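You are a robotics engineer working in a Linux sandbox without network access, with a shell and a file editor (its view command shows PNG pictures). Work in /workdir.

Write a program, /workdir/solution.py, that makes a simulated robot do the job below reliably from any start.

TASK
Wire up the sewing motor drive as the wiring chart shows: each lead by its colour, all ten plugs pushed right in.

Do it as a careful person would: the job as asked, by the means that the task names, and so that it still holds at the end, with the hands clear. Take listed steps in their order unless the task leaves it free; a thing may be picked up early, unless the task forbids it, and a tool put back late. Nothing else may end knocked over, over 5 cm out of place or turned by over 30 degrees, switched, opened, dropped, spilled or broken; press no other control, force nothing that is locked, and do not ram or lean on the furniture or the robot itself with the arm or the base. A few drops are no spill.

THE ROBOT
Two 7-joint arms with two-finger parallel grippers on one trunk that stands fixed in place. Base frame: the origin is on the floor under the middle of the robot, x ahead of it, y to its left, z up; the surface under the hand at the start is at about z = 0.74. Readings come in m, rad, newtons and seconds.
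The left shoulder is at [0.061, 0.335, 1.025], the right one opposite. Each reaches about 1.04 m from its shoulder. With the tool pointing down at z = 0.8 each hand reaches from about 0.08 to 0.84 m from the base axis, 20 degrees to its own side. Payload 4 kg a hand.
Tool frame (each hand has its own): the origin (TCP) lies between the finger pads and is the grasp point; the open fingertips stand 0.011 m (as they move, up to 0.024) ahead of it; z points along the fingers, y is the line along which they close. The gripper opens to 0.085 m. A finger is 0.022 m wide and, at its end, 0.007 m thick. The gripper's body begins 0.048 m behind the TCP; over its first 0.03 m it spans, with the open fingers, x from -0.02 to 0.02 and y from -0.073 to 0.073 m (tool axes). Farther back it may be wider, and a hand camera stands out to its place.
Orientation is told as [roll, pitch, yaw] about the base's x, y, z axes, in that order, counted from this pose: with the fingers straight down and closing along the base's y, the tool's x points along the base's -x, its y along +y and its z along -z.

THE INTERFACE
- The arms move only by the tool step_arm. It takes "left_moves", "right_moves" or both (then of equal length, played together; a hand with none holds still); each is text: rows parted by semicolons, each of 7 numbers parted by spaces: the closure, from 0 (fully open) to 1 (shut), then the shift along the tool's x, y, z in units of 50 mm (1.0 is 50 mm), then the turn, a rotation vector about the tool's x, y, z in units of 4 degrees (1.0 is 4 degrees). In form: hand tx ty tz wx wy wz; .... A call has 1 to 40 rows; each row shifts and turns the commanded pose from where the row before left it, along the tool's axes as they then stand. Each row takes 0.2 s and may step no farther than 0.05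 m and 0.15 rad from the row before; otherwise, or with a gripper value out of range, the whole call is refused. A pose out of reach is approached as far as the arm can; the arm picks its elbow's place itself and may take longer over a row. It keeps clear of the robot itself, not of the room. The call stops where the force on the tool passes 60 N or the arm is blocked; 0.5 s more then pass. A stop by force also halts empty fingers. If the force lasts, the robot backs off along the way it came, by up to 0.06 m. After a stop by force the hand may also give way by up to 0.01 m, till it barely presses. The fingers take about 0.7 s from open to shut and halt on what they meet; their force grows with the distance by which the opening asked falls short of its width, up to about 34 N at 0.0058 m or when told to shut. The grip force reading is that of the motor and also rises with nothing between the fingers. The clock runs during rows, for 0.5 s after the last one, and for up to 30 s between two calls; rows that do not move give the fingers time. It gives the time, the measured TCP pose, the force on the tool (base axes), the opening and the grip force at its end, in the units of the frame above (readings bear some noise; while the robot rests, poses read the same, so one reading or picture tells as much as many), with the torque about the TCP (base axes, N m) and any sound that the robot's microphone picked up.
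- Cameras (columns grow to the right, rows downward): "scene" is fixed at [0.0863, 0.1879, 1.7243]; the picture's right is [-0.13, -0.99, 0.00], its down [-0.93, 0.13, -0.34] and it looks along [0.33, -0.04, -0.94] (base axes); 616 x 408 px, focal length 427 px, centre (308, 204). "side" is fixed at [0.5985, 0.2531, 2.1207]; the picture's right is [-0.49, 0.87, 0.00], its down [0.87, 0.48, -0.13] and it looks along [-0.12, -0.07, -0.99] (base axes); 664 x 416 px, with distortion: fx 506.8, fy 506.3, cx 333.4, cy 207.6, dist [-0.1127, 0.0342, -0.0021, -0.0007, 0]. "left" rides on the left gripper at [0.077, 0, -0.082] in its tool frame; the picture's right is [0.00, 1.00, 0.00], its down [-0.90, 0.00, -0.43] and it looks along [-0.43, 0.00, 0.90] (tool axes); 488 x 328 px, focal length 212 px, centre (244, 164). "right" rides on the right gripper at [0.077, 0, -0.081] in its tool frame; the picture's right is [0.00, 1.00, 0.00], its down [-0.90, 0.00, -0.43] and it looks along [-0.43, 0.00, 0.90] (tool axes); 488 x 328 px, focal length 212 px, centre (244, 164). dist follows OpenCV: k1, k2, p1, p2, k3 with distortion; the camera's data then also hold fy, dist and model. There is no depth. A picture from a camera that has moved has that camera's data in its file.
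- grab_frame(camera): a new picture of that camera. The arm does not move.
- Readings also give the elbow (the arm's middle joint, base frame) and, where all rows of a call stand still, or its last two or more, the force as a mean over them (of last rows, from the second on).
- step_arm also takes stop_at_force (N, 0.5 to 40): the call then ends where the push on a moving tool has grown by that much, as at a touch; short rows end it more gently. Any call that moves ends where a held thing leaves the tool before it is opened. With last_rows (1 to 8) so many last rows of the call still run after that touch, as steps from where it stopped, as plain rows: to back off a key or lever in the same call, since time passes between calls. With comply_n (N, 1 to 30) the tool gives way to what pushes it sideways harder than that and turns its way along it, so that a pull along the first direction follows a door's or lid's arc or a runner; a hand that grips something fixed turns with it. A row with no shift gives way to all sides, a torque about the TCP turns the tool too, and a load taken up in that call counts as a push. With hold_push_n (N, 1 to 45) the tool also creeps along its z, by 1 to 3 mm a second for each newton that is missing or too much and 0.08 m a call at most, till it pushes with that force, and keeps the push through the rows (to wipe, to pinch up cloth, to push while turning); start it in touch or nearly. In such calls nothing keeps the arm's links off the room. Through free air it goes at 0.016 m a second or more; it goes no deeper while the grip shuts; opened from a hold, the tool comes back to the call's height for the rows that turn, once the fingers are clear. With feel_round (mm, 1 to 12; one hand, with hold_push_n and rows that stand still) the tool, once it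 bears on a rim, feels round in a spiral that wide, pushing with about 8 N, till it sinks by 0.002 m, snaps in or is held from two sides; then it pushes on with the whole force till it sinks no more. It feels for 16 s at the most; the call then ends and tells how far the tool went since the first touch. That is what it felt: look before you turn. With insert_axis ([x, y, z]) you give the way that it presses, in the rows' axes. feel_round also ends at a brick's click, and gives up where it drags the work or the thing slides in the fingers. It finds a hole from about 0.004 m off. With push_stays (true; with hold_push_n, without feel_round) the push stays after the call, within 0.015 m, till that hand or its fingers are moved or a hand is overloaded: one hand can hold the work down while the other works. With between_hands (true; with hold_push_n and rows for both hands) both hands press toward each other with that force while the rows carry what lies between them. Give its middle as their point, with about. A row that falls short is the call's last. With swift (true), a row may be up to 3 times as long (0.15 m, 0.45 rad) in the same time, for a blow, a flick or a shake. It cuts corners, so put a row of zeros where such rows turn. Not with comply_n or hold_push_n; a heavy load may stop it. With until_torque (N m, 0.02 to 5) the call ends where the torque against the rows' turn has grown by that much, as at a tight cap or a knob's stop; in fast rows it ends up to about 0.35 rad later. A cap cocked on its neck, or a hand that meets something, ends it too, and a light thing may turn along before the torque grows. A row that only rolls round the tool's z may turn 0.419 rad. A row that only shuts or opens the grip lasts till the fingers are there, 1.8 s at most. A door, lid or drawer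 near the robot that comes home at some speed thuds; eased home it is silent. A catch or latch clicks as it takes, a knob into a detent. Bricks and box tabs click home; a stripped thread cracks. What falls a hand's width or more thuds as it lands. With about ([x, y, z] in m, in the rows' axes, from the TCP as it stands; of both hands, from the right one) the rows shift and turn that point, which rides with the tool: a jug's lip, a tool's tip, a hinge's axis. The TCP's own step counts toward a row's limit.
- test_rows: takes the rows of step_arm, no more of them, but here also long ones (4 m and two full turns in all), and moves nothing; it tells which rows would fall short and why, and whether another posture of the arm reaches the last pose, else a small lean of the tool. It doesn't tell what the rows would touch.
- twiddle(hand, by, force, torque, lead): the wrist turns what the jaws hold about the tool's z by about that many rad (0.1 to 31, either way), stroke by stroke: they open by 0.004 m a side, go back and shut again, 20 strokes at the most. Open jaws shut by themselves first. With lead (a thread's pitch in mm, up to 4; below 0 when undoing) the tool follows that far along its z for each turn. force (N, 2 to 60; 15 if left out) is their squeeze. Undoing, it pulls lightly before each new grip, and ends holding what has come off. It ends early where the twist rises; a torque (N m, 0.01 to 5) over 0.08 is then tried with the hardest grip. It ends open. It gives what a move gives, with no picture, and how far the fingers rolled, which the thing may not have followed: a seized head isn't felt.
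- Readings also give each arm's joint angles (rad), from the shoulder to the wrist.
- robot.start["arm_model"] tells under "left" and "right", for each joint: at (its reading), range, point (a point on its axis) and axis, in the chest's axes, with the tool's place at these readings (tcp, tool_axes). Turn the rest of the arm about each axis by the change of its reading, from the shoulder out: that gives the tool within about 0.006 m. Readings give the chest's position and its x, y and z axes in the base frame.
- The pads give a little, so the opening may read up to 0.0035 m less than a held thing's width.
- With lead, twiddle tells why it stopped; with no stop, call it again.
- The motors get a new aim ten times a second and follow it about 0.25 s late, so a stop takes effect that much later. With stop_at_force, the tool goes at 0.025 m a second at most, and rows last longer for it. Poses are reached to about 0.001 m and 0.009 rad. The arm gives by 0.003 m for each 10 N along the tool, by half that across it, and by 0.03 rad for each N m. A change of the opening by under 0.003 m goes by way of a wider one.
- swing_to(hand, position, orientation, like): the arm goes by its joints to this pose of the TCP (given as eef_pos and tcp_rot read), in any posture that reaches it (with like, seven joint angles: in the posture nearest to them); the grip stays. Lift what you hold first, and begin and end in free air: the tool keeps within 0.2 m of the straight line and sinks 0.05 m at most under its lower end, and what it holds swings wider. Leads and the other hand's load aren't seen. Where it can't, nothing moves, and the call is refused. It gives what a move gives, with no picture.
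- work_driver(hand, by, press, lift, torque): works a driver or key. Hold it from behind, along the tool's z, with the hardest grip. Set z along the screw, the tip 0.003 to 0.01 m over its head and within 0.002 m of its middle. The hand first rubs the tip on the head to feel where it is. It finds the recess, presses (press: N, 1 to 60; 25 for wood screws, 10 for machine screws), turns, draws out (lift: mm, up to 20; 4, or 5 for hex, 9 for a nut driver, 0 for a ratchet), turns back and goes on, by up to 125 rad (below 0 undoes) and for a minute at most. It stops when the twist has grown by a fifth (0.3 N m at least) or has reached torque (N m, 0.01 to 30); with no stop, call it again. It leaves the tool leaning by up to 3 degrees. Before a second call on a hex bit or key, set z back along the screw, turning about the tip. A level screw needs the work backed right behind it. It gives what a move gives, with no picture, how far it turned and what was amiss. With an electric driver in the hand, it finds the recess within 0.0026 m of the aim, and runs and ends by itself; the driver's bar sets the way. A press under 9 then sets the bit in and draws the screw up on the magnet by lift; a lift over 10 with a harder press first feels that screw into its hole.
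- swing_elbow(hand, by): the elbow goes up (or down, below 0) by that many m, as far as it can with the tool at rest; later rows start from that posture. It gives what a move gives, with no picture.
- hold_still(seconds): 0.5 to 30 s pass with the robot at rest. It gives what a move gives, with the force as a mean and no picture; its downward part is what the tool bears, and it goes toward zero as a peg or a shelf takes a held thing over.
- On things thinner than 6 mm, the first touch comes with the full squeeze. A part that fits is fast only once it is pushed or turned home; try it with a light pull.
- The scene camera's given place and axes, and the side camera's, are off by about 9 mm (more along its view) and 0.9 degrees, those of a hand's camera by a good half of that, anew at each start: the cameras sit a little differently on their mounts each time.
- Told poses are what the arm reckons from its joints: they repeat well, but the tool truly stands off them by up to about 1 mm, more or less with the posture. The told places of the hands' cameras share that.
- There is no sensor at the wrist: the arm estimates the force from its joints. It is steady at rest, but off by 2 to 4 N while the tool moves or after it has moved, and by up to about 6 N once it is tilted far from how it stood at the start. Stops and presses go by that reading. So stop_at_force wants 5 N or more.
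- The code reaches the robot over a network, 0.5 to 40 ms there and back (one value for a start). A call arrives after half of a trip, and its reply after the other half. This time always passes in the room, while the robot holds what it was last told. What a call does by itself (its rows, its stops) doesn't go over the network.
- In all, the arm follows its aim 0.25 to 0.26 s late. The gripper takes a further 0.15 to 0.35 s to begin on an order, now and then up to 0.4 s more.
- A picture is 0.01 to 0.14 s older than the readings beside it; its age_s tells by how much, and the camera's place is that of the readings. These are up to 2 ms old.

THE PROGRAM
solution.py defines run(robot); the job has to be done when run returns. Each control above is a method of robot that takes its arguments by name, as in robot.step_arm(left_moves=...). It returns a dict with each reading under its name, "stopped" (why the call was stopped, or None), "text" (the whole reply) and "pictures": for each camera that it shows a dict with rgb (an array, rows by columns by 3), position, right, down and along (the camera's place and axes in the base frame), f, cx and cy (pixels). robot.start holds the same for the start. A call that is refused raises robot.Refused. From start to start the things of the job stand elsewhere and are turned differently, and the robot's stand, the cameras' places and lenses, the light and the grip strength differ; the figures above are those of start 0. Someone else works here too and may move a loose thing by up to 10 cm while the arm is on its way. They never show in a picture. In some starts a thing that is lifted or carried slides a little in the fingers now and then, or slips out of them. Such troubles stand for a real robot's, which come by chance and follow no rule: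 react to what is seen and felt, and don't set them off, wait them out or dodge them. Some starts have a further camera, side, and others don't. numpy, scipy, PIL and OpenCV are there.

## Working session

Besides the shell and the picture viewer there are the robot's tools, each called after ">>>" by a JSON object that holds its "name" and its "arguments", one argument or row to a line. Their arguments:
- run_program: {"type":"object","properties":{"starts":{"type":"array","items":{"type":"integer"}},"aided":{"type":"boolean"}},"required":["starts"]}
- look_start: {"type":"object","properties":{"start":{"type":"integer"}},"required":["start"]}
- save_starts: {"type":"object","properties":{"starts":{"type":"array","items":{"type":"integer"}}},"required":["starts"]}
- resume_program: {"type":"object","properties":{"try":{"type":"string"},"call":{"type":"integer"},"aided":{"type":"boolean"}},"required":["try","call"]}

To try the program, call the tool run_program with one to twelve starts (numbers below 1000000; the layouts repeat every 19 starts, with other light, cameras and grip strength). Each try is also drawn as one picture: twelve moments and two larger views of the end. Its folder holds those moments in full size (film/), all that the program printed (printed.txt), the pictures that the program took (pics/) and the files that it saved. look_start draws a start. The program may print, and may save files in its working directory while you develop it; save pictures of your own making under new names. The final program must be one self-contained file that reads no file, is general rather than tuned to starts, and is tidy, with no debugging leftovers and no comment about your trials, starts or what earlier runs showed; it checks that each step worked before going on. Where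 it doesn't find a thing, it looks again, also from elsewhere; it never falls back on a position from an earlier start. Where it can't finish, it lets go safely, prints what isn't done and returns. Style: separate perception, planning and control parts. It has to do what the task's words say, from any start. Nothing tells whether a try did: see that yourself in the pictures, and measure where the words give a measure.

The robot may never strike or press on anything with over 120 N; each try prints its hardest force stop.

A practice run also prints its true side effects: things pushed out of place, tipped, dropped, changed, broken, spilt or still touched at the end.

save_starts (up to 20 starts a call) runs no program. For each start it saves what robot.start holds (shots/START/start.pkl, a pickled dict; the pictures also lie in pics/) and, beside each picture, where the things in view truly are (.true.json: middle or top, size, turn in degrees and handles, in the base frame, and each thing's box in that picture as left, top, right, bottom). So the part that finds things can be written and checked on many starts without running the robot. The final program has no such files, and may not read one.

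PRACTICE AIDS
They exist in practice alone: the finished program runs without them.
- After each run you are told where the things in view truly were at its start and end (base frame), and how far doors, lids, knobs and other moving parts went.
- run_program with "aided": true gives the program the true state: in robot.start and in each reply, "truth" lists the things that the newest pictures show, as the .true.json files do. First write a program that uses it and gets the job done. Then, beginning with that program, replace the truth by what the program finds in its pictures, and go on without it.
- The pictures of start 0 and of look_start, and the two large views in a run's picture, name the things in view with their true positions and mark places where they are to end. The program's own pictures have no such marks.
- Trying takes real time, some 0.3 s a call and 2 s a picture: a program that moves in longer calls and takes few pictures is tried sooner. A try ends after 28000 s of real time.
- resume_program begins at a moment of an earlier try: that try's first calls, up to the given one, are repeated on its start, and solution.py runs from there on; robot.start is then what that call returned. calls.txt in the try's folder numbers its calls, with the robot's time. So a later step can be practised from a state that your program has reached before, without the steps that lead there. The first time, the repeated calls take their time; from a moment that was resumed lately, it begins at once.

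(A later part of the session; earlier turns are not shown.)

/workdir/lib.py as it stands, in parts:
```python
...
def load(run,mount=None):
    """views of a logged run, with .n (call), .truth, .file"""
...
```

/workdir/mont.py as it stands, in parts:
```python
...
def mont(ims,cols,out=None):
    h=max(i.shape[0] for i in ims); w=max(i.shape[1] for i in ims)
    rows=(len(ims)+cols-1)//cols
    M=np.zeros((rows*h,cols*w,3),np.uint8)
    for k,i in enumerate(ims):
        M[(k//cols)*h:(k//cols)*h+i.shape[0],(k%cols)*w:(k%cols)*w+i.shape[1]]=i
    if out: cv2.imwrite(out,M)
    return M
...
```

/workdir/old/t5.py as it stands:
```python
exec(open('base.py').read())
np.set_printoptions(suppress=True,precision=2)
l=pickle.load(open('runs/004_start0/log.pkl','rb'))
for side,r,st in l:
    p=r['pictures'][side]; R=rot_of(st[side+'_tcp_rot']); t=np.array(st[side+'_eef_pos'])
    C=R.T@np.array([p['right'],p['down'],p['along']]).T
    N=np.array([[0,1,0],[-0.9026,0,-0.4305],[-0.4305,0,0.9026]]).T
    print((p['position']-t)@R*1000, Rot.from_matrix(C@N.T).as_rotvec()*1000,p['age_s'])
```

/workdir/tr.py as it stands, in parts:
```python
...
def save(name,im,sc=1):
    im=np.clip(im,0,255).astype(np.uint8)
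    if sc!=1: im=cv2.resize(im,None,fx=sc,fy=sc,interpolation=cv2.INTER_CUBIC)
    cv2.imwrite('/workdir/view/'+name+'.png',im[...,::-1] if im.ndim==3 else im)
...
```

```bash
cd /workdir && ls . src dev && cat build.sh lib.py dev/log.py dev/survey.py && cat src/a_head.py src/b_view.py
```

```text
.:
__pycache__
build.sh
cal.pkl
dev
lib.py
mont.py
old
pics
runs
shots
solution.py
src
start0
t1.py
t2.py
t3.py
t4.py
t5.py
tr.py
view

dev:
log.py
survey.py

src:
a_head.py
b_view.py
c_board.py
d_fingers.py
e_sockets.py
f_chart.py
g_leads.py
k_arm.py
m_arm.py
#!/bin/bash
# build.sh [dev files...]: src + dev overlays -> solution.py
cd /workdir
cat src/*.py "$@" > solution.py
python3 -m py_compile solution.py && wc -l solution.py
import glob,pickle,sys
for _f in sorted(glob.glob('/workdir/src/[a-y]*.py')): exec(compile(open(_f).read(),_f,'exec'))
from mont import mont
np.set_printoptions(precision=4,suppress=True,linewidth=200)
from tr import *
def load(run,mount=None):
    """views of a logged run, with .n (call), .truth, .file"""
    mount=np.zeros(6) if mount is None else mount
    L=pickle.load(open(f'/workdir/runs/{run}/log.pkl','rb'))
    files=sorted(glob.glob(f'/workdir/runs/{run}/pics/*_left.png'))
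    grabs=[e for e in L if e[1]=='grab_frame']
    files=files[len(files)-len(grabs):]
    out=[];last=None
    for n,name,k,e in L:
        if 'left_eef_pos' in e: last=e
        if name=='grab_frame':
            p=dict(e['pictures']['left']); f=files[len(out)]; p['rgb']=cv2.imread(f)[...,::-1]
            v=View(p,np.array(last['left_eef_pos']),Rotation.from_euler('xyz',last['left_tcp_rot']).as_matrix()@FINGERS_DOWN,mount)
            v.n=n; v.truth=e.get('truth'); v.file=f; v.reply=last; out.append(v)
    return out
PAL=np.array([[0,0,0],[0,0,255],[230,200,0],[255,0,0],[0,170,0]],np.float32)
def draw(m,P=()):
    im=np.full(m.seen.shape+(3,),255,np.float32); im[~m.seen]=200; im[m.bulky]=(255,200,255)
    for l,c in zip(m.leads,PAL): im=im*(1-l[...,None])+c*l[...,None]
    im=np.ascontiguousarray(im.astype(np.uint8))
    for p in P:
        h=heading(p.yaw); s=heading(p.yaw+np.pi/2)
        q=m.cells(np.array([p.centre+a*h+b*s for a,b in((-.012,-.009),(.012,-.009),(.03,0),(.012,.009),(-.012,.009))]))
        cv2.polylines(im,[(q*16).astype(np.int32)],True,(255,0,255),1,cv2.LINE_AA,4)
    return np.ascontiguousarray(im[:,::-1])
def calibrated(r):
    V=load(r); pads,m=find_pads(V[:8])
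    for v in V: v.mount=m
    white=table_colour(V[0]); e=find_board(V[:1],white)
    face=Edge(e.at(0,-0.003),e.yaw,e.left,e.right)
    m,face,so,res=adjust(find_sockets(V[2:8],face,10),face,pads,m)
    for v in V: v.mount=m
    return V,face,white,so
def true_plugs(truth,col):
    out=[]
    lead=[t for t in truth if t['name']==col+' lead']
    for t in truth:
        if t['name']==col+' plug':
            c=np.array(t['centre']); 
            if not lead: continue
            k=np.array(min(lead[0]['corners'],key=lambda q:np.linalg.norm(c-q)))
            d=c-k; d/=np.linalg.norm(d)
            out.append((c+d*(-0.001 if col=='green' else 0.0015),np.arctan2(d[1],d[0])))
    return out


import pickle as _pickle, time as _time, traceback as _tb
class _Log:
    def __init__(self, robot):
        self._r=robot; self.start=robot.start; self.Refused=robot.Refused; self.log=[]; self.n=0; self.truth={}; self.t=0
    def __getattr__(self,name):
        f=getattr(self._r,name)
        def call(**k):
            r=f(**k); self.n+=1
            self.t=r.get('time_s',self.t)
            e={a:b for a,b in r.items() if a!='pictures'}
            e['pictures']={c:{a:b for a,b in p.items() if a!='rgb'} for c,p in r.get('pictures',{}).items()}
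            self.log.append((self.n,name,k,e))
            if 'truth' in r: self.truth=r['truth']
            return r
        return call
    def save(self):
        _pickle.dump(self.log,open('log.pkl','wb'))
_print=print
def print(*a):
    _print('[%d %.1f]'%(_R.n,_R.t),*a)
def logged(job):
    def run(robot):
        global _R
        np.set_printoptions(precision=4,suppress=True,linewidth=200)
        _R=_Log(robot)
        try: job(_R)
        except Exception: _print(_tb.format_exc())
        finally: _R.save()
    return run

def _job(robot):
    L,R=Arm(robot,'left'),Arm(robot,'right')
    R.move((np.array([0.3,-0.52,1.05]),attitude(0)))
    L.swing(np.array([0.48,0.1,1.02]),attitude(0))
    v=L.look()
    white=table_colour(v)
    e=find_board([v],white)
    print(e,white,L.reply['stopped'])
    mid=(e.left+e.right)/2
    ok=[L.move((e.at(mid+0.03,0.0,0.99),attitude(e.yaw,0.87)))]
    L.look()
    for a in np.linspace(e.right+0.09,e.left-0.07,6):
        ok.append(L.move((e.at(a,0.03,0.85),attitude(e.yaw,0.43))))
        L.look()
    for a in (mid+0.17,mid-0.13):
        ok.append(L.move((e.at(a,0.11,0.95),attitude(e.yaw,0))))
        L.look()
    print(ok)
run=logged(_job)
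"""Wire up the sewing motor drive: ten plugs, each into the socket that the chart shows."""
from collections import Counter
from dataclasses import dataclass, field

import cv2
import numpy as np
from scipy import ndimage
from scipy.optimize import least_squares
from scipy.spatial.transform import Rotation

# The workplace and its parts (m).
TABLE_Z = 0.74
COLOURS = ("black", "blue", "yellow", "red", "green")
HUES = np.array([227.0, 54.0, 359.0, 132.0])
BODY_RADIUS = 0.0065
BODY_LENGTH = 0.024
BOOT_LENGTH = 0.012
CABLE_RADIUS = 0.002
LYING_Z = TABLE_Z + BODY_RADIUS
BOARD_LIP = 0.008

# The hand (m, tool frame).
OPEN_WIDTH = 0.0852
CAMERA_IN_TOOL = np.array([0.077, 0.0, -0.0813])
CAMERA_AXES = np.array([[0.0, 1.0, 0.0], [-0.9026, 0.0, -0.4305], [-0.4305, 0.0, 0.9026]]).T
FINGERS_DOWN = np.diag([-1.0, 1.0, -1.0])
UP = np.array([0.0, 0.0, 1.0])


class Trouble(Exception):
    """A step that did not work and that cannot be mended."""


# ------------------------------------------------------------------ geometry

def turn(vector):
    return Rotation.from_rotvec(vector).as_matrix()


def turn_vector(matrix):
    return Rotation.from_matrix(matrix).as_rotvec()


def heading(yaw):
    return np.array([np.cos(yaw), np.sin(yaw), 0.0])


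def wrap(angle):
    return (angle + np.pi) % (2 * np.pi) - np.pi


def attitude(yaw, tilt=0.0, lean=0.0):
    """Tool axes with the camera trailing the heading yaw; the fingers tilt ahead and lean to the left."""
    return turn([0, 0, yaw]) @ turn([lean, 0, 0]) @ turn([0, -tilt, 0]) @ FINGERS_DOWN


def at_height(point, z):
    return np.array([point[0], point[1], z])


# ------------------------------------------------------------------ perception: cameras

class View:
    """A picture taken with the tool at place and axes. mount: the camera's shift and turn on the hand."""

    def __init__(self, picture, place, axes, mount):
        self.rgb = np.asarray(picture["rgb"], np.float32)
        self.focal = np.array([picture["f"], picture.get("fy", picture["f"])])
        self.centre = np.array([picture["cx"], picture["cy"]]) - 0.5
        self.place, self.axes, self.mount = place, axes, mount

    def pose(self, mount=None):
        """Place and axes of the camera."""
        mount = self.mount if mount is None else mount
        return self.place + self.axes @ (CAMERA_IN_TOOL + mount[:3]), self.axes @ CAMERA_AXES @ turn(mount[3:])

    def project(self, points, mount=None):
        place, axes = self.pose(mount)
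        local = (points - place) @ axes
        return local[..., :2] / np.maximum(local[..., 2:], 1e-3) * self.focal + self.centre

    def project_own(self, points, mount=None):
        """Pixels of points that are given in the tool frame."""
        return self.project(self.place + points @ self.axes.T, mount)

    def on_plane(self, pixels, point, normal):
        place, axes = self.pose()
        flat = (np.asarray(pixels, float) - self.centre) / self.focal
        rays = np.concatenate([flat, np.ones_like(flat[..., :1])], -1) @ axes.T
        return place + rays * (((point - place) @ normal) / (rays @ normal))[..., None]

    def sample(self, image, points, outside=0.0):
        """The values of an image of this view at a grid of points."""
        return lookup(image, self.project(points), outside)


def lookup(image, pixels, outside=0.0):
    pixels = np.clip(pixels, -1e4, 1e4).astype(np.float32)
    return cv2.remap(image, pixels[..., 0], pixels[..., 1], cv2.INTER_LINEAR,
                     borderMode=cv2.BORDER_CONSTANT, borderValue=(outside,) * 4)


def grid(origin, down, across, rows, columns):
    """Points origin + row * down + column * across."""
    return origin + np.multiply.outer(rows, down)[:, None] + np.multiply.outer(columns, across)[None]


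def blur(image, sigma):
    return cv2.GaussianBlur(image, (0, 0), sigma)


def disc(radius):
    return cv2.getStructuringElement(cv2.MORPH_ELLIPSE, (2 * int(radius) + 1,) * 2)
```

```bash
cd /workdir && cat src/c_board.py src/d_fingers.py src/e_sockets.py
```

```text
# ------------------------------------------------------------------ perception: the board

@dataclass
class Edge:
    """A level line across the robot's front: through point, its normal at the heading yaw."""
    point: np.ndarray
    yaw: float
    left: float = 0.0
    right: float = 0.0

    @property
    def inward(self):
        return heading(self.yaw)

    @property
    def along(self):
        return heading(self.yaw + np.pi / 2)

    def at(self, along, out=0.0, z=TABLE_Z):
        return at_height(self.point + along * self.along - out * self.inward, z)

    def out_of(self, points):
        return (self.point - points) @ self.inward

    def along_of(self, points):
        return (points - self.point) @ self.along


def table_colour(view):
    """The colour of the bare table, from the part of it below the camera."""
    place, _ = view.pose()
    span = np.arange(-1.0, 1.0, 0.02) * (place[2] - TABLE_Z)
    points = grid(at_height(place, TABLE_Z), [1, 0, 0], [0, 1, 0], 0.35 * span + 0.03, span)
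    values = view.sample(view.rgb, points, -1e4).reshape(-1, 3)
    values = values[values.min(1) > 0]
    values = values[values.sum(1) >= np.percentile(values.sum(1), 50)]
    return np.median(values, 0).astype(np.float32)


def find_board(views, white):
    """The wooden board's front edge with its two ends, or None."""
    step = 0.002
    outs, alongs = np.arange(-0.30, 0.20, step), np.arange(-0.65, 0.65, step)
    woods = [woodiness(view.rgb / white) for view in views]
    best, best_score = None, 0.0
    for yaw in np.radians(np.arange(-15, 15.1, 0.5)):
        edge = Edge(np.array([0.55, 0.05, TABLE_Z + 0.008]), yaw)
        points = grid(edge.point, -edge.inward, edge.along, outs, alongs)
        wood = np.max([view.sample(image, points) for view, image in zip(views, woods)], 0)
        ridge = np.clip(wood[:-7] - wood[7:], 0, 0.15)
        for row in np.argsort(-ridge.sum(1))[:3]:
            run = longest_run(ndimage.uniform_filter1d(ridge[row], 3) > 0.05)
            if 0.45 < len(run) * step < 0.75 and ridge[row, run].sum() > best_score:
                best_score = ridge[row, run].sum()
                best = Edge(edge.at(0.0, outs[row] + 0.004), yaw, alongs[run[-1]], alongs[run[0]])
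    return best


def longest_run(found):
    runs, _ = ndimage.label(ndimage.binary_closing(found, np.ones(7)))
    return np.flatnonzero(found & (runs == np.argmax(np.bincount(runs, found))))


def woodiness(flat):
    hue, saturation, value = cv2.split(cv2.cvtColor(blur(flat, 0.7), cv2.COLOR_RGB2HSV))
    return (saturation * (np.abs(hue - 33) < 15) * (value > 0.2)).astype(np.float32)


# ------------------------------------------------------------------ perception: the camera's place on the hand

def pad_outline():
    """Points on the outline of the open finger pads (tool frame), and points just outside of them."""
    half, tip, root = 0.011, 0.0090, -0.0248
    edges = [((half, 0.0450, tip), (half, 0.0480, tip), (0, 0, 1), 6),
             ((0.008, 0.0414, tip), (-0.004, 0.0414, tip), (0, -1, 0), 6),
             ((-half, 0.0430, 0.004), (-half, 0.0430, -0.021), (0, -1, 0), 8),
             ((-half, 0.0440, root), (-half, 0.0455, root), (0, 0, -1), 2),
             ((half, 0.0495, 0.007), (half, 0.0495, 0.002), (0, 1, 0), 4)]
    points = np.vstack([np.linspace(first, last, count) for first, last, _, count in edges])
    along = np.vstack([np.tile(np.subtract(last, first), (count, 1)) for first, last, _, count in edges])
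    outward = np.vstack([np.tile(out, (count, 1)) for _, _, out, count in edges])
    return [np.vstack([part, part * [1, -1, 1]]) for part in (points, along, outward * 0.001)]


def find_pads(views):
    """The pads' outline in pictures of the open hand: tool points, their pixels and the outline's normals."""
    view = views[0]
    grey = blur(np.mean([each.rgb.mean(2) for each in views], 0), 0.7)
    points, along, outward = pad_outline()
    pixels = view.project_own(points)
    normals = (view.project_own(points + 0.01 * along) - pixels) @ [[0, 1], [-1, 0]]
    normals *= np.sign(np.sum(normals * (view.project_own(points + outward) - pixels), 1, keepdims=True))
    normals /= np.linalg.norm(normals, axis=1, keepdims=True)

    span = np.arange(-0.018, 0.0181, 0.0012)
    shifts = np.stack(np.meshgrid(span, span, span), -1).reshape(-1, 1, 3)
    tried = view.project_own(points - shifts, np.zeros(6))
    shade = np.log(grey + 10)
    contrast = lookup(shade, tried + 2 * normals) - lookup(shade, tried - 2 * normals)
    mount = np.r_[shifts[np.argmax(np.minimum(contrast, 0.9).sum(1)), 0], 0, 0, 0]

    for reach in (3.0, 2.0):
        steps = np.arange(-reach, reach + 0.01, 0.1)
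        lines = view.project_own(points, mount)[:, None] + steps[:, None] * normals[:, None]
        slope = lookup(grey, lines + 0.7 * normals[:, None]) - lookup(grey, lines - 0.7 * normals[:, None])
        weight = np.maximum(slope - 0.6 * slope.max(1, keepdims=True), 1e-9)
        pads = points, (lines * weight[..., None]).sum(1) / weight.sum(1, keepdims=True), normals
        mount = least_squares(lambda tried_mount: mount_misfit(view, pads, tried_mount), mount,
                              loss="soft_l1", x_scale=0.005).x
    return pads, mount


def mount_misfit(view, pads, mount):
    points, pixels, normals = pads
    off = np.sum((view.project_own(points, mount) - pixels) * normals, 1)
    return np.r_[off / 0.7, mount[:3] / 0.005, mount[3:] / 0.004]


# ------------------------------------------------------------------ perception: the sockets

def ring(inner, outer):
    """A filter that averages between two radii (pixels)."""
    span = np.arange(-np.ceil(outer) - 1, np.ceil(outer) + 2)
    radius = np.hypot(*np.meshgrid(span, span))
    weight = np.clip(radius - inner + 0.5, 0, 1) * np.clip(outer - radius + 0.5, 0, 1)
    return (weight / weight.sum()).astype(np.float32)


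def peak_near(image, row, column):
    """The middle of the hill that a pixel lies on, to a fraction of a pixel."""
    span = np.arange(-4, 5)
    for _ in range(3):
        patch = cv2.getRectSubPix(image, (9, 9), (float(column), float(row)))
        weight = np.maximum(patch - 0.6 * patch.max(), 1e-9)
        row, column = row + weight.sum(1) @ span / weight.sum(), column + weight.sum(0) @ span / weight.sum()
    return row, column


def find_holes(view, face):
    """Round holes in plain surroundings on the plane of the fronts: their places and how clear they are."""
    step = 0.0005
    corner = face.at(face.along_of(view.place) - 0.125, 0.0, TABLE_Z + 0.012)
    points = grid(corner, UP, face.along, np.arange(0, 0.06, step), np.arange(0, 0.25, step))
    shade = np.log(view.sample(view.rgb.mean(2), points) + 25)
    contrast = np.max([cv2.filter2D(shade, -1, ring(radius, radius + 2)) - cv2.filter2D(shade, -1, ring(-1, radius - 2))
                       for radius in (4.0, 6.0)], 0)
    angles = np.arange(0, 2 * np.pi, np.pi / 12)
    circle = np.array([np.cos(angles), np.sin(angles)]).T
    smooth, holes = blur(shade, 1.0), []
    for row, column in np.argwhere((contrast == ndimage.maximum_filter(contrast, 13)) & (contrast > 0.04)):
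        exact = np.array(peak_near(contrast, row, column))
        around = lookup(smooth, exact[::-1] + np.multiply.outer(np.arange(4, 19), circle))
        around = around - around.mean(1, keepdims=True)
        uneven = (around - around @ circle @ circle.T * 2 / len(angles)).std()
        clarity = min(contrast[row, column], 0.3) / (uneven + 0.005)
        if clarity > 3:
            holes.append((corner + step * (exact[0] * UP + exact[1] * face.along), clarity))
    return holes


def find_sockets(views, face, count):
    """Sightings (view, pixel, socket) of the row of sockets, numbered from the left, or None."""
    seen = [(view, point, clarity) for view in views for point, clarity in find_holes(view, face)
            if face.right < face.along_of(point) < face.left]
    if len(seen) < count:
        return None
    points, clarity = np.array([each[1] for each in seen]), np.array([each[2] for each in seen])
    along = face.along_of(points)
    lines = [np.abs(points[:, 2] - z - slope * (along - along.mean())) < 0.002
             for z in np.arange(TABLE_Z + 0.015, TABLE_Z + 0.07, 0.001) for slope in np.arange(-0.03, 0.031, 0.005)]
    row = np.flatnonzero(max(lines, key=lambda inside: (clarity[inside] ** 2).sum()))
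    row = row[np.argsort(-along[row])]
    groups = np.split(row, np.flatnonzero(np.diff(along[row]) < -0.008) + 1)
    strength = np.array([clarity[group].sum() for group in groups] + [0.0])
    order = np.argsort(-strength)
    if len(groups) < count or strength[order[count]] > 0.7 * strength[order[count - 1]]:
        return None
    return [(seen[index][0], seen[index][0].project(points[index]), socket)
            for socket, group in enumerate(sorted(order[:count])) for index in groups[group]]


def adjust(sightings, face, pads, mount):
    """Fit the camera's mount, the plane of the fronts and the sockets to all sightings and to the pads."""
    count = sightings[-1][2] + 1
    first = {socket: view.on_plane(pixel, face.point, face.inward) for view, pixel, socket in sightings}
    start = np.array([[face.along_of(first[socket]), first[socket][2]] for socket in range(count)])

    def unpack(values):
        plane = Edge(face.at(0.0, values[6]), face.yaw + values[7], face.left, face.right)
        return values[:6], plane, np.array([plane.at(along, 0.0, z) for along, z in values[8:].reshape(-1, 2)])

    def misfit(values):
        tried, _, sockets = unpack(values)
        off = np.array([view.project(sockets[socket], tried) - pixel for view, pixel, socket in sightings])
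        return np.r_[off.ravel() / 0.5, np.diff(sockets[:, 2]) / 0.0005, mount_misfit(sightings[0][0], pads, tried)]

    fit = least_squares(misfit, np.r_[mount, 0.0, 0.0, start.ravel()], loss="soft_l1", x_scale=0.005)
    return (*unpack(fit.x), np.median(np.abs(fit.fun[:2 * len(sightings)])))
```

```bash
cd /workdir && cat src/f_chart.py src/g_leads.py src/k_arm.py src/m_arm.py t5.py
```

```text
# ------------------------------------------------------------------ perception: colours and the chart

def ink_of(image, radius):
    """How much of each primary is missing, compared with the light ground within radius (pixels)."""
    ground = blur(cv2.morphologyEx(blur(image, 1.0), cv2.MORPH_CLOSE, disc(radius)), radius / 3)
    return 1 - image / np.maximum(ground, 1.0)


def tint_of(ink):
    """Hue as the angle of a complex number, and the colour's strength as its size."""
    return -ink @ np.exp(2j * np.pi / 3 * np.arange(3)).astype(np.complex64)


def colour_of(ink, least=0.15):
    """The index into COLOURS that fits the ink best: black where its tint is less than least."""
    tint = tint_of(ink)
    nearest = np.argmax((tint[..., None] * np.exp(-1j * np.radians(HUES)).astype(np.complex64)).real, -1)
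    return np.where(np.abs(tint) > least * ink.max(-1), nearest + 1, 0)


def read_chart(view):
    """The colour that belongs into each socket, from the left, or None.

    The chart marks the sockets with a row of dots, two of each colour.
    """
    upright = np.ascontiguousarray(view.rgb[::-1, ::-1])
    ink = blur(ink_of(upright, 5), 1.2)
    height, width = ink.shape[:2]
    wanted = sorted(2 * list(range(len(COLOURS))))
    votes = Counter()
    for slope in np.arange(-0.12, 0.121, 0.015):
        sheared = cv2.warpAffine(ink, np.array([[1, 0, 0], [slope, 1, -slope * width / 2]]), (width, height))
        depth, colour = sheared.max(2), colour_of(sheared)
        dots = depth - ndimage.grey_opening(depth, (1, 11))
        dots *= dots == ndimage.maximum_filter1d(dots, 7, 1)
        for row in np.flatnonzero((dots > 0.15).sum(1) >= len(wanted)):
            *best, spare = np.argsort(-dots[row])[:len(wanted) + 1]
            order = colour[row, sorted(best)].tolist()
            if sorted(order) == wanted:
                votes[tuple(order)] += (dots[row, best[-1]] - dots[row, spare]) ** 2
    (order, most), (_, second) = (votes.most_common(2) + [(None, 0)] * 2)[:2]
    return list(order) if most > 0.05 and most > 3 * second else None


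# ------------------------------------------------------------------ perception: the leads on the table

@dataclass
class Plug:
    """A plug that lies on the table: the middle of its body and the heading of its pin."""
    colour: int
    centre: np.ndarray
    yaw: float
    score: float


def patch(along, across, step=0.0015):
    """Points that cover two stripes, mirrored about an axis, as (along, across) rows."""
    one, other = (np.linspace(low, high, int((high - low) / step) + 2) for low, high in (along, across))
    return np.stack(np.meshgrid(one, np.r_[other, -other]), -1).reshape(-1, 2)


PLUG_PATTERN = [(patch((-0.0105, 0.0105), (0.001, 0.0055)), 0.75),
                (patch((-0.0300, -0.014), (0.0005, 0.0015)), 0.25),
                (patch((-0.0120, 0.0120), (0.0085, 0.0105)), -0.4),
                (patch((-0.0260, -0.016), (0.0060, 0.0080)), -0.2),
                (patch((0.01400, 0.0190), (0.0040, 0.0065)), -0.2),
                (patch((0.02700, 0.0340), (0.0005, 0.0030)), -0.2)]


class Map:
    """The table in front of the board as one picture shows it, in cells of a millimetre.

    leads holds a layer for each colour, from 0 to 1; bulky marks large things.
    """
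    CELL = 0.001

    def __init__(self, view, face, white):
        self.face, self.camera = face, view.pose()[0]
        self.corner = face.at(face.right - 0.15, 0.0, LYING_Z)
        self.points = grid(self.corner, -face.inward, face.along,
                           np.arange(0, 0.33, self.CELL), np.arange(0, face.left - face.right + 0.3, self.CELL))
        open_part = np.ones(view.rgb.shape[:2], np.float32)
        open_part[int(view.project_own(np.array([0.011, 0.0, 0.011]))[1]) - 4:] = 0
        open_part[:, :2] = open_part[:, -2:] = open_part[:2] = 0
        along = face.along_of(self.points)
        on_board = (face.out_of(self.points) < BOARD_LIP) & (along > face.right - 0.01) & (along < face.left + 0.01)
        self.seen = (view.sample(open_part, self.points) > 0.99) & ~on_board
        flat = view.sample(view.rgb / white, self.points) * self.seen[..., None]

        light = cv2.dilate(blur(flat.min(2), 1.0), disc(15))
        ground = blur(cv2.erode(np.where(self.seen, light, 9).astype(np.float32), disc(15)).clip(0.05, 1.5), 2.0)
        tint = tint_of(-flat) / np.maximum(flat.max(2), 0.1)
        self.bulky = cv2.morphologyEx((np.abs(tint) > 0.25).astype(np.uint8), cv2.MORPH_OPEN, disc(14))
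        self.bulky = cv2.dilate(self.bulky, disc(4)) > 0
        layers = [ramp(1 - flat.max(2) / ground, 0.25, 0.5) * ramp(np.abs(tint), 0.3, 0.15)]
        for hue in np.radians(HUES):
            layers.append(ramp(np.abs(tint), 0.15, 0.4) * ramp(np.abs(np.angle(tint * np.exp(-1j * hue))), 0.45, 0.25))
        self.leads = [(layer * (self.seen & ~self.bulky)).astype(np.float32) for layer in layers]
        self.anything = np.max(self.leads, 0)

    def cells(self, points):
        return (points - self.corner) @ np.array([self.face.along, -self.face.inward]).T / self.CELL

    def under(self, layer, pattern, centres, yaws, outside=0.0):
        """A layer's values under a pattern of (along, across) rows, a row of values for each pose."""
        yaws = np.atleast_1d(yaws)[:, None] - self.face.yaw
        along, across = pattern.T / self.CELL
        offsets = np.stack([along * np.sin(yaws) + across * np.cos(yaws),
                            across * np.sin(yaws) - along * np.cos(yaws)], -1)
        return lookup(layer.astype(np.float32), self.cells(np.atleast_2d(centres))[:, None] + offsets, outside)

    def plug_fit(self, colour, centres, yaws):
        own = self.leads[colour]
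        hidden = np.maximum(own, 0.5 * np.maximum(self.anything, ~self.seen))
        return sum(weight * self.under(hidden if weight > 0 else own, pattern, centres, yaws).mean(1)
                   for pattern, weight in PLUG_PATTERN)

    def plugs(self, colour):
        thick = blur(self.leads[colour], 4.0)
        found = []
        for row, column in np.argwhere((thick == ndimage.maximum_filter(thick, 21)) & (thick > 0.55)):
            centre, yaw = self.points[row, column], 0.0
            for shift, twist in ((0.003, np.pi / 12), (0.001, 0.05), (0.0004, 0.02)):
                twists = np.arange(-12, 12) if twist > 0.1 else np.arange(-3, 4)
                ahead, aside, turned = (each.ravel() for each in np.meshgrid(np.arange(-2, 3), np.arange(-2, 3), twists))
                centres, yaws = centre + shift * np.c_[ahead, aside, 0 * ahead], yaw + twist * turned
                scores = self.plug_fit(colour, centres, yaws)
                centre, yaw = centres[scores.argmax()], yaws[scores.argmax()]
            if scores.max() > 0.5:
                found.append(Plug(colour, centre, wrap(yaw), scores.max()))
        return found


def ramp(values, none, full):
    return np.clip((values - none) / (full - none), 0, 1)


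# ------------------------------------------------------------------ planning: the arm's postures

class Chain:
    """Kinematics of one arm."""

    def __init__(self, start, side):
        model = start["arm_model"][side]
        chest, origin = np.array(start["chest axes"]).T, np.array(start["chest position"])
        self.at = np.array(model["at"])
        self.limits = np.array(model["range"])
        self.points = np.array(model["point"]) @ chest.T + origin
        self.axes = np.array(model["axis"]) @ chest.T
        self.tcp = chest @ np.array(model["tcp"]) + origin
        self.tool = chest @ np.array(model["tool_axes"]).T
        self.shoulder = self.points[1]
        self.wrist_in_tool = self.tool.T @ (self.points[5] - self.tcp)

    def reach(self, place, axes):
        """From the shoulder to the wrist."""
        return place + axes @ self.wrist_in_tool - self.shoulder

    def forward(self, angles):
        whole, shift = np.eye(3), np.zeros(3)
        points, axes = [], []
        for point, axis, step in zip(self.points, self.axes, turn(self.axes * (angles - self.at)[:, None])):
            points.append(whole @ point + shift)
            axes.append(whole @ axis)
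            shift = shift + whole @ (point - step @ point)
            whole = whole @ step
        return whole @ self.tcp + shift, whole @ self.tool, np.array(points), np.array(axes)

    def posture(self, place, axes):
        """Joint angles with the elbow up and a little to the right, and the wrist bent back, or None.

        In this posture the hand turns far both ways, and the left elbow stays off the wall.
        """
        reach = self.reach(place, axes)
        left = np.cross(UP, reach) / np.linalg.norm(reach[:2])
        offset = -np.interp(np.linalg.norm(reach), [0.55, 0.73], [0.13, 0.03])
        angles = np.array([np.arctan2(reach[1], reach[0]) * self.axes[0, 2], 0.6, 0, 1.8, 0, 0.7, 0])
        for _ in range(80):
            tcp, tool, points, joints = self.forward(angles)
            error = np.r_[place - tcp, 0.3 * turn_vector(axes @ tool.T),
                          offset - left @ (points[3] - self.shoulder)]
            if np.abs(error).max() < 3e-4:
                break
            swivel = np.cross(joints, points[3] - points) @ left * (np.arange(7) < 3)
            slopes = np.vstack([np.cross(joints, tcp - points).T, 0.3 * joints.T, swivel])
            change = np.linalg.solve(slopes.T @ slopes + 1e-4 * np.eye(7), slopes.T @ error)
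            angles += change * min(1.0, 0.4 / np.abs(change).max())
        else:
            return None
        if wrap(angles[1]) < 0:
            angles = angles * [1, -1, 1, 1, 1, 1, 1] + np.pi * np.array([1, 0, 1, 0, 0, 0, 0])
        if wrap(angles[5]) > 0:
            angles = angles * [1, 1, 1, 1, 1, -1, 1] + np.pi * np.array([0, 0, 0, 0, 1, 0, 1])
        return wrap(angles)

    def margin(self, angles):
        return min((angles - self.limits[:, 0]).min(), (self.limits[:, 1] - angles).min())


# ------------------------------------------------------------------ control: one arm

class Arm:
    """One arm with its hand and camera. place and axes are the commanded pose of the tool."""

    def __init__(self, robot, side):
        self.robot, self.side = robot, side
        self.chain = Chain(robot.start, side)
        self.reply = robot.start
        self.place, self.axes = self.measured()
        self.width = OPEN_WIDTH
        self.mount = np.zeros(6)

    def read(self, name):
        return np.array(self.reply[f"{self.side}_{name}"])

    def measured(self):
        return self.read("eef_pos"), Rotation.from_euler("xyz", self.read("tcp_rot")).as_matrix() @ FINGERS_DOWN

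    def rows(self, poses, step):
        """Rows that lead in straight lines through the poses."""
        rows, start, start_axes = [], self.place, self.axes
        for place, axes in poses:
            twist = turn_vector(start_axes.T @ axes)
            count = int(max(1, np.ceil(np.linalg.norm(place - start) / step), np.ceil(np.linalg.norm(twist) / 0.148)))
            for index in range(count):
                shift = (start_axes @ turn(twist * index / count)).T @ (place - start) / count
                rows.append(np.r_[shift / 0.05, np.degrees(twist / count) / 4])
            start, start_axes = place, axes
        return rows

    def text(self, rows):
        closure = 1 - self.width / OPEN_WIDTH
        return "; ".join(" ".join(f"{value:.5f}" for value in (closure, *row)) for row in rows)

    def play(self, rows, **options):
        self.reply = self.robot.step_arm(**{f"{self.side}_moves": self.text(rows)}, **options)
        return self.reply["stopped"] is None and "out of reach" not in self.reply["text"]

    def move(self, *poses, width=None, step=0.048, rest=0, **options):
        """Go through the poses. False if the arm was stopped or fell short."""
        if width is not None:
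            self.width = width
        rows = self.rows(poses, step) + [np.zeros(6)] * rest
        for first in range(0, len(rows), 40):
            if not self.play(rows[first:first + 40], **options):
                self.place, self.axes = self.measured()
                return False
        self.place, self.axes = poses[-1]
        return True

    def swing(self, place, axes):
        """Go to a pose by the joints, into the working posture."""
        self.reply = self.robot.swing_to(
            hand=self.side, position=place.tolist(),
            orientation=Rotation.from_matrix(axes @ FINGERS_DOWN).as_euler("xyz").tolist(),
            like=self.chain.posture(place, axes).tolist())
        self.place, self.axes = (place, axes) if self.reply["stopped"] is None else self.measured()

    def look(self):
        picture = self.robot.grab_frame(camera=self.side)["pictures"][self.side]
        return View(picture, *self.measured(), self.mount)
from lib import *
import time
ims=[]
for r in runs('008*'):
    V,face,white,so=calibrated(r); E=[];extra=[];found=set();t=time.time()
    for v in V[8:10]:
        m=Map(v,face,white); P=[p for c in range(5) for p in m.plugs(c)]
        for p in P:
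            T=true_plugs(V[0].truth+v.truth,COLOURS[p.colour]); c,y=min(T,key=lambda q:np.linalg.norm(q[0]-p.centre))
            d=p.centre-c
            if np.linalg.norm(d)>0.01: extra.append((COLOURS[p.colour],p.centre.round(3)[:2],round(float(p.score),2)))
            else: E.append((d@heading(y)*1000,d@heading(y+np.pi/2)*1000,np.degrees(wrap(p.yaw-y)),p.score*100)); found.add(tuple(c))
        if r[9:] in sys.argv: ims.append(draw(m,P))
    E=np.array(E)
    print(r,len(found),E.mean(0).round(1),E.std(0).round(1),np.abs(E[:,:3]).max(0).round(1),E[:,3].min().round(),extra,round(time.time()-t,1))
save('a',mont(ims,2))
```

```bash
cd /workdir && cat tr.py mont.py && python3 t5.py 10 30 && ls runs
```

```text
import json,numpy as np
def plugs(truth,col):
    lead=[t for t in truth if t['name']==col+' lead']
    out=[]
    for t in truth:
        if t['name']==col+' plug':
            c=np.array(t['centre']); a=np.radians(t['yaw']+90); d=np.array([np.cos(a),np.sin(a),0])
            if lead:
                k=min(lead[0]['corners'],key=lambda q:np.linalg.norm(c-q))
                if d@(c-k)<0: d=-d
            out.append((c,d,t))
    return sorted(out,key=lambda q:-q[0][1])
def start_truth(s):
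    T={}
    for cam in ('scene','side','left','right'):
        for t in json.load(open(f'/workdir/shots/{s}/pics/000_{cam}.true.json'))['things']:
            T[(t['name'],tuple(t['centre']))]=t
    return list(T.values())
import glob,cv2,pickle,os
def pics(run):
    out=[]
    for f in sorted(glob.glob(f'/workdir/runs/{run}/pics/*_left.png'))[1:]:
        p=json.load(open(f[:-3]+'json')); p['rgb']=cv2.imread(f)[...,::-1]; p['file']=os.path.basename(f); out.append(p)
    return out
def save(name,im,sc=1):
    im=np.clip(im,0,255).astype(np.uint8)
    if sc!=1: im=cv2.resize(im,None,fx=sc,fy=sc,interpolation=cv2.INTER_CUBIC)
    cv2.imwrite('/workdir/view/'+name+'.png',im[...,::-1] if im.ndim==3 else im)
def runs(pat): return sorted(os.path.basename(d) for d in glob.glob('/workdir/runs/'+pat))
import sys,cv2,numpy as np
def mont(ims,cols,out=None):
    h=max(i.shape[0] for i in ims); w=max(i.shape[1] for i in ims)
    rows=(len(ims)+cols-1)//cols
    M=np.zeros((rows*h,cols*w,3),np.uint8)
    for k,i in enumerate(ims):
        M[(k//cols)*h:(k//cols)*h+i.shape[0],(k%cols)*w:(k%cols)*w+i.shape[1]]=i
    if out: cv2.imwrite(out,M)
    return M
if __name__=='__main__':
    out=sys.argv[1]; cols=int(sys.argv[2]); sc=float(sys.argv[3])
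    ims=[]
    for f in sys.argv[4:]:
        i=cv2.imread(f); i=cv2.resize(i,None,fx=sc,fy=sc,interpolation=cv2.INTER_CUBIC)
        cv2.putText(i,f[-28:],(3,12),0,0.4,(0,255,255),1)
        ims.append(i)
    mont(ims,cols,out)
008_start10 10 [ 0.5 -0.2 -0.  93.1] [1.7 1.4 2.3 7.6] [5.1 2.1 4.8] 75.0 [('blue', array([ 0.524, -0.077]), 0.57)] 0.5
008_start19 10 [-0.2  0.4  0.8 90.6] [2.6 2.3 1.1 9.3] [9.4 3.2 3.4] 70.0 [('green', array([ 0.391, -0.004]), 0.68)] 0.4
008_start2 10 [ 0.4  0.3  0.8 94.2] [1.6 0.4 1.8 6. ] [4.8 0.8 4. ] 80.0 [('black', array([0.482, 0.488]), 0.59), ('blue', array([ 0.452, -0.06 ]), 0.56), ('blue', array([ 0.448, -0.043]), 0.63), ('blue', array([0.445, 0.257]), 0.83)] 0.5
008_start20 10 [ 0.8  0.2  0.3 95.5] [0.5 0.6 1.8 4.7] [1.5 1.3 4. ] 85.0 [('black', array([0.547, 0.488]), 0.51), ('black', array([0.544, 0.488]), 0.55), ('red', array([0.336, 0.184]), 0.73)] 0.5
008_start23 10 [-0.8  0.2  0.8 92.4] [2.3 1.1 1.8 7.9] [8.6 1.9 3.8] 72.0 [('blue', array([ 0.607, -0.154]), 0.67), ('yellow', array([0.556, 0.002]), 0.63), ('yellow', array([0.552, 0.   ]), 0.66), ('yellow', array([ 0.511, -0.012]), 0.61), ('yellow', array([ 0.508, -0.014]), 0.63), ('yellow', array([0.553, 0.001]), 0.6), ('red', array([0.548, 0.016]), 0.61)] 0.5
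008_start28 10 [ 0.1 -0.7  0.1 88.6] [ 1.   0.9  2.1 12.5] [2.6 2.5 5.2] 59.0 [('black', array([0.53 , 0.106]), 0.62), ('blue', array([ 0.478, -0.099]), 0.54)] 0.4
008_start3 10 [ 0.1  0.3  1.  93.7] [1.4 0.5 1.6 5.9] [3.2 1.5 3.3] 83.0 [('blue', array([0.507, 0.278]), 0.69)] 0.4
008_start30 10 [-0.4  0.2  0.4 91.3] [2.  1.4 1.2 9. ] [7.  3.5 2.9] 73.0 [('black', array([0.476, 0.144]), 0.54), ('black', array([0.465, 0.128]), 0.55), ('black', array([0.453, 0.019]), 0.61), ('black', array([ 0.449, -0.008]), 0.51), ('blue', array([0.442, 0.257]), 0.64)] 0.5
008_start5 10 [ 0.6 -0.   0.9 96.8] [1.1 0.8 1.4 3.1] [2.9 1.7 3.4] 87.0 [('blue', array([0.421, 0.298]), 0.88)] 0.4
008_start6 10 [-0.7  0.2  1.5 93.3] [3.2 0.4 1.2 7.3] [9.5 1.  3. ] 76.0 [('black', array([0.494, 0.489]), 0.53), ('black', array([0.397, 0.1  ]), 0.54)] 0.4
008_start7 10 [ 0.6  0.1  1.1 94.9] [1.8 1.1 2.  6. ] [4.3 2.8 3.8] 78.0 [('black', array([ 0.549, -0.215]), 0.75), ('blue', array([0.528, 0.245]), 0.95)] 0.4
008_start8 10 [  0.2   0.5 -10.9  92. ] [ 2.6  0.9 43.4 11.8] [  8.5   2.  173.3] 55.0 [] 0.4
002_start0
003_start0
004_start0
005_start0
007_start13
007_start21
007_start4
008_start10
008_start19
008_start2
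008_start20
008_start23
008_start28
008_start3
008_start30
008_start5
008_start6
008_start7
008_start8
```

View /workdir/start0/pics/000_scene.png

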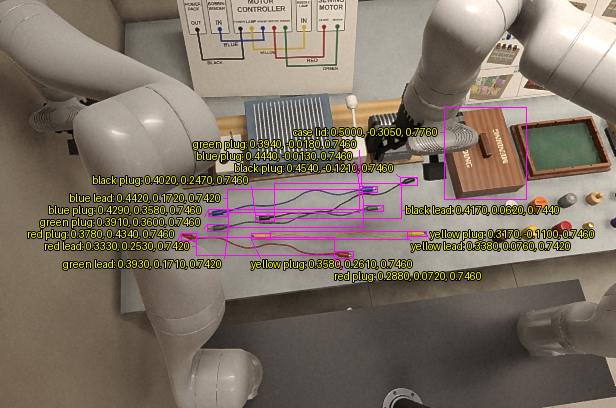

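View /workdir/view/a.png

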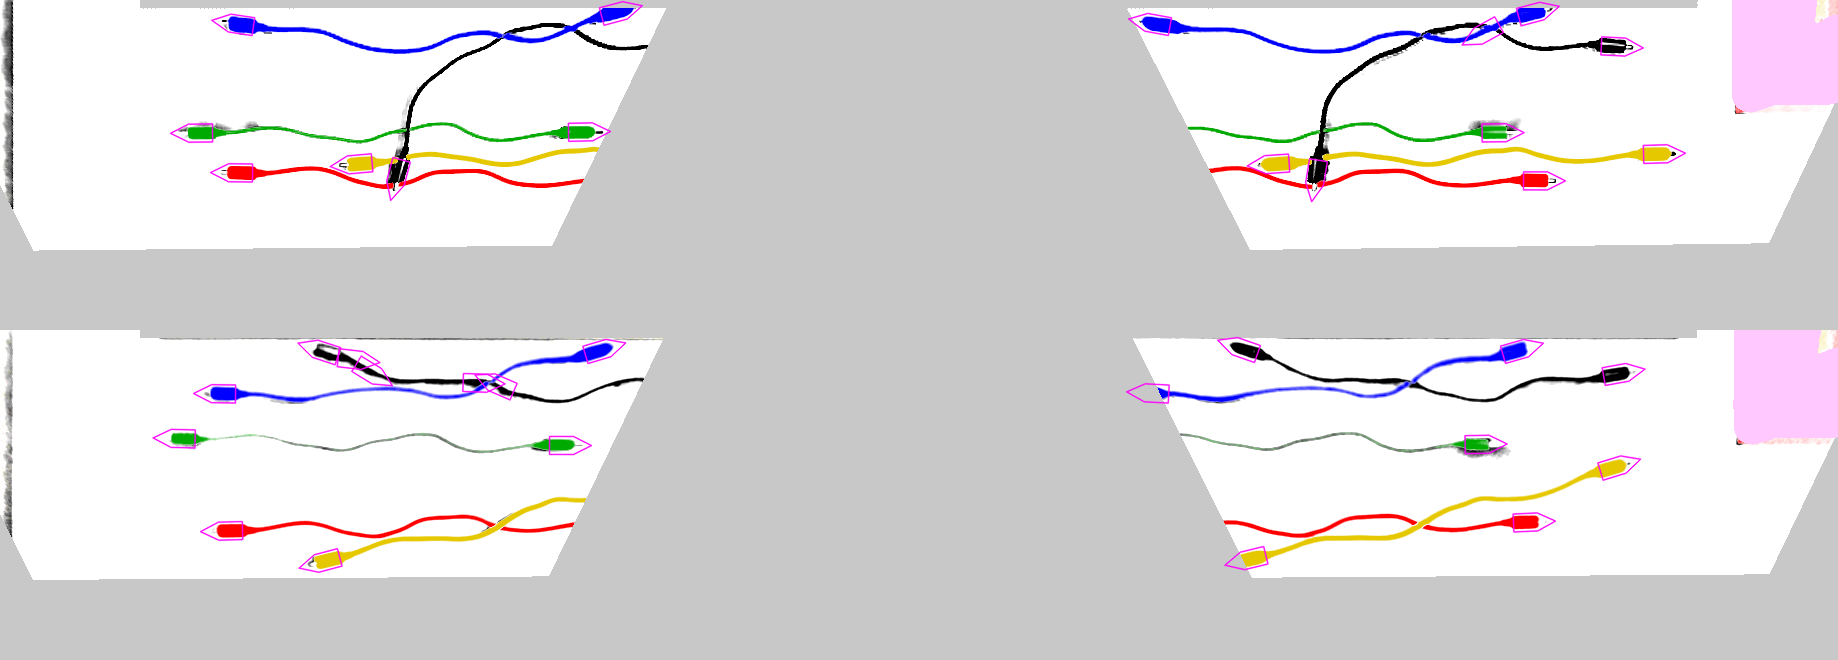

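```bash
cd /workdir && python3 -c "
from lib import *
ims=[]
for r in ('008_start10','008_start30'):
    V=load(r)
    for v in V[8:10]: ims.append(v.rgb[::-1,::-1].astype(np.uint8))
save('b',mont(ims,2),1.5)
"
```

```text
(no output)
```

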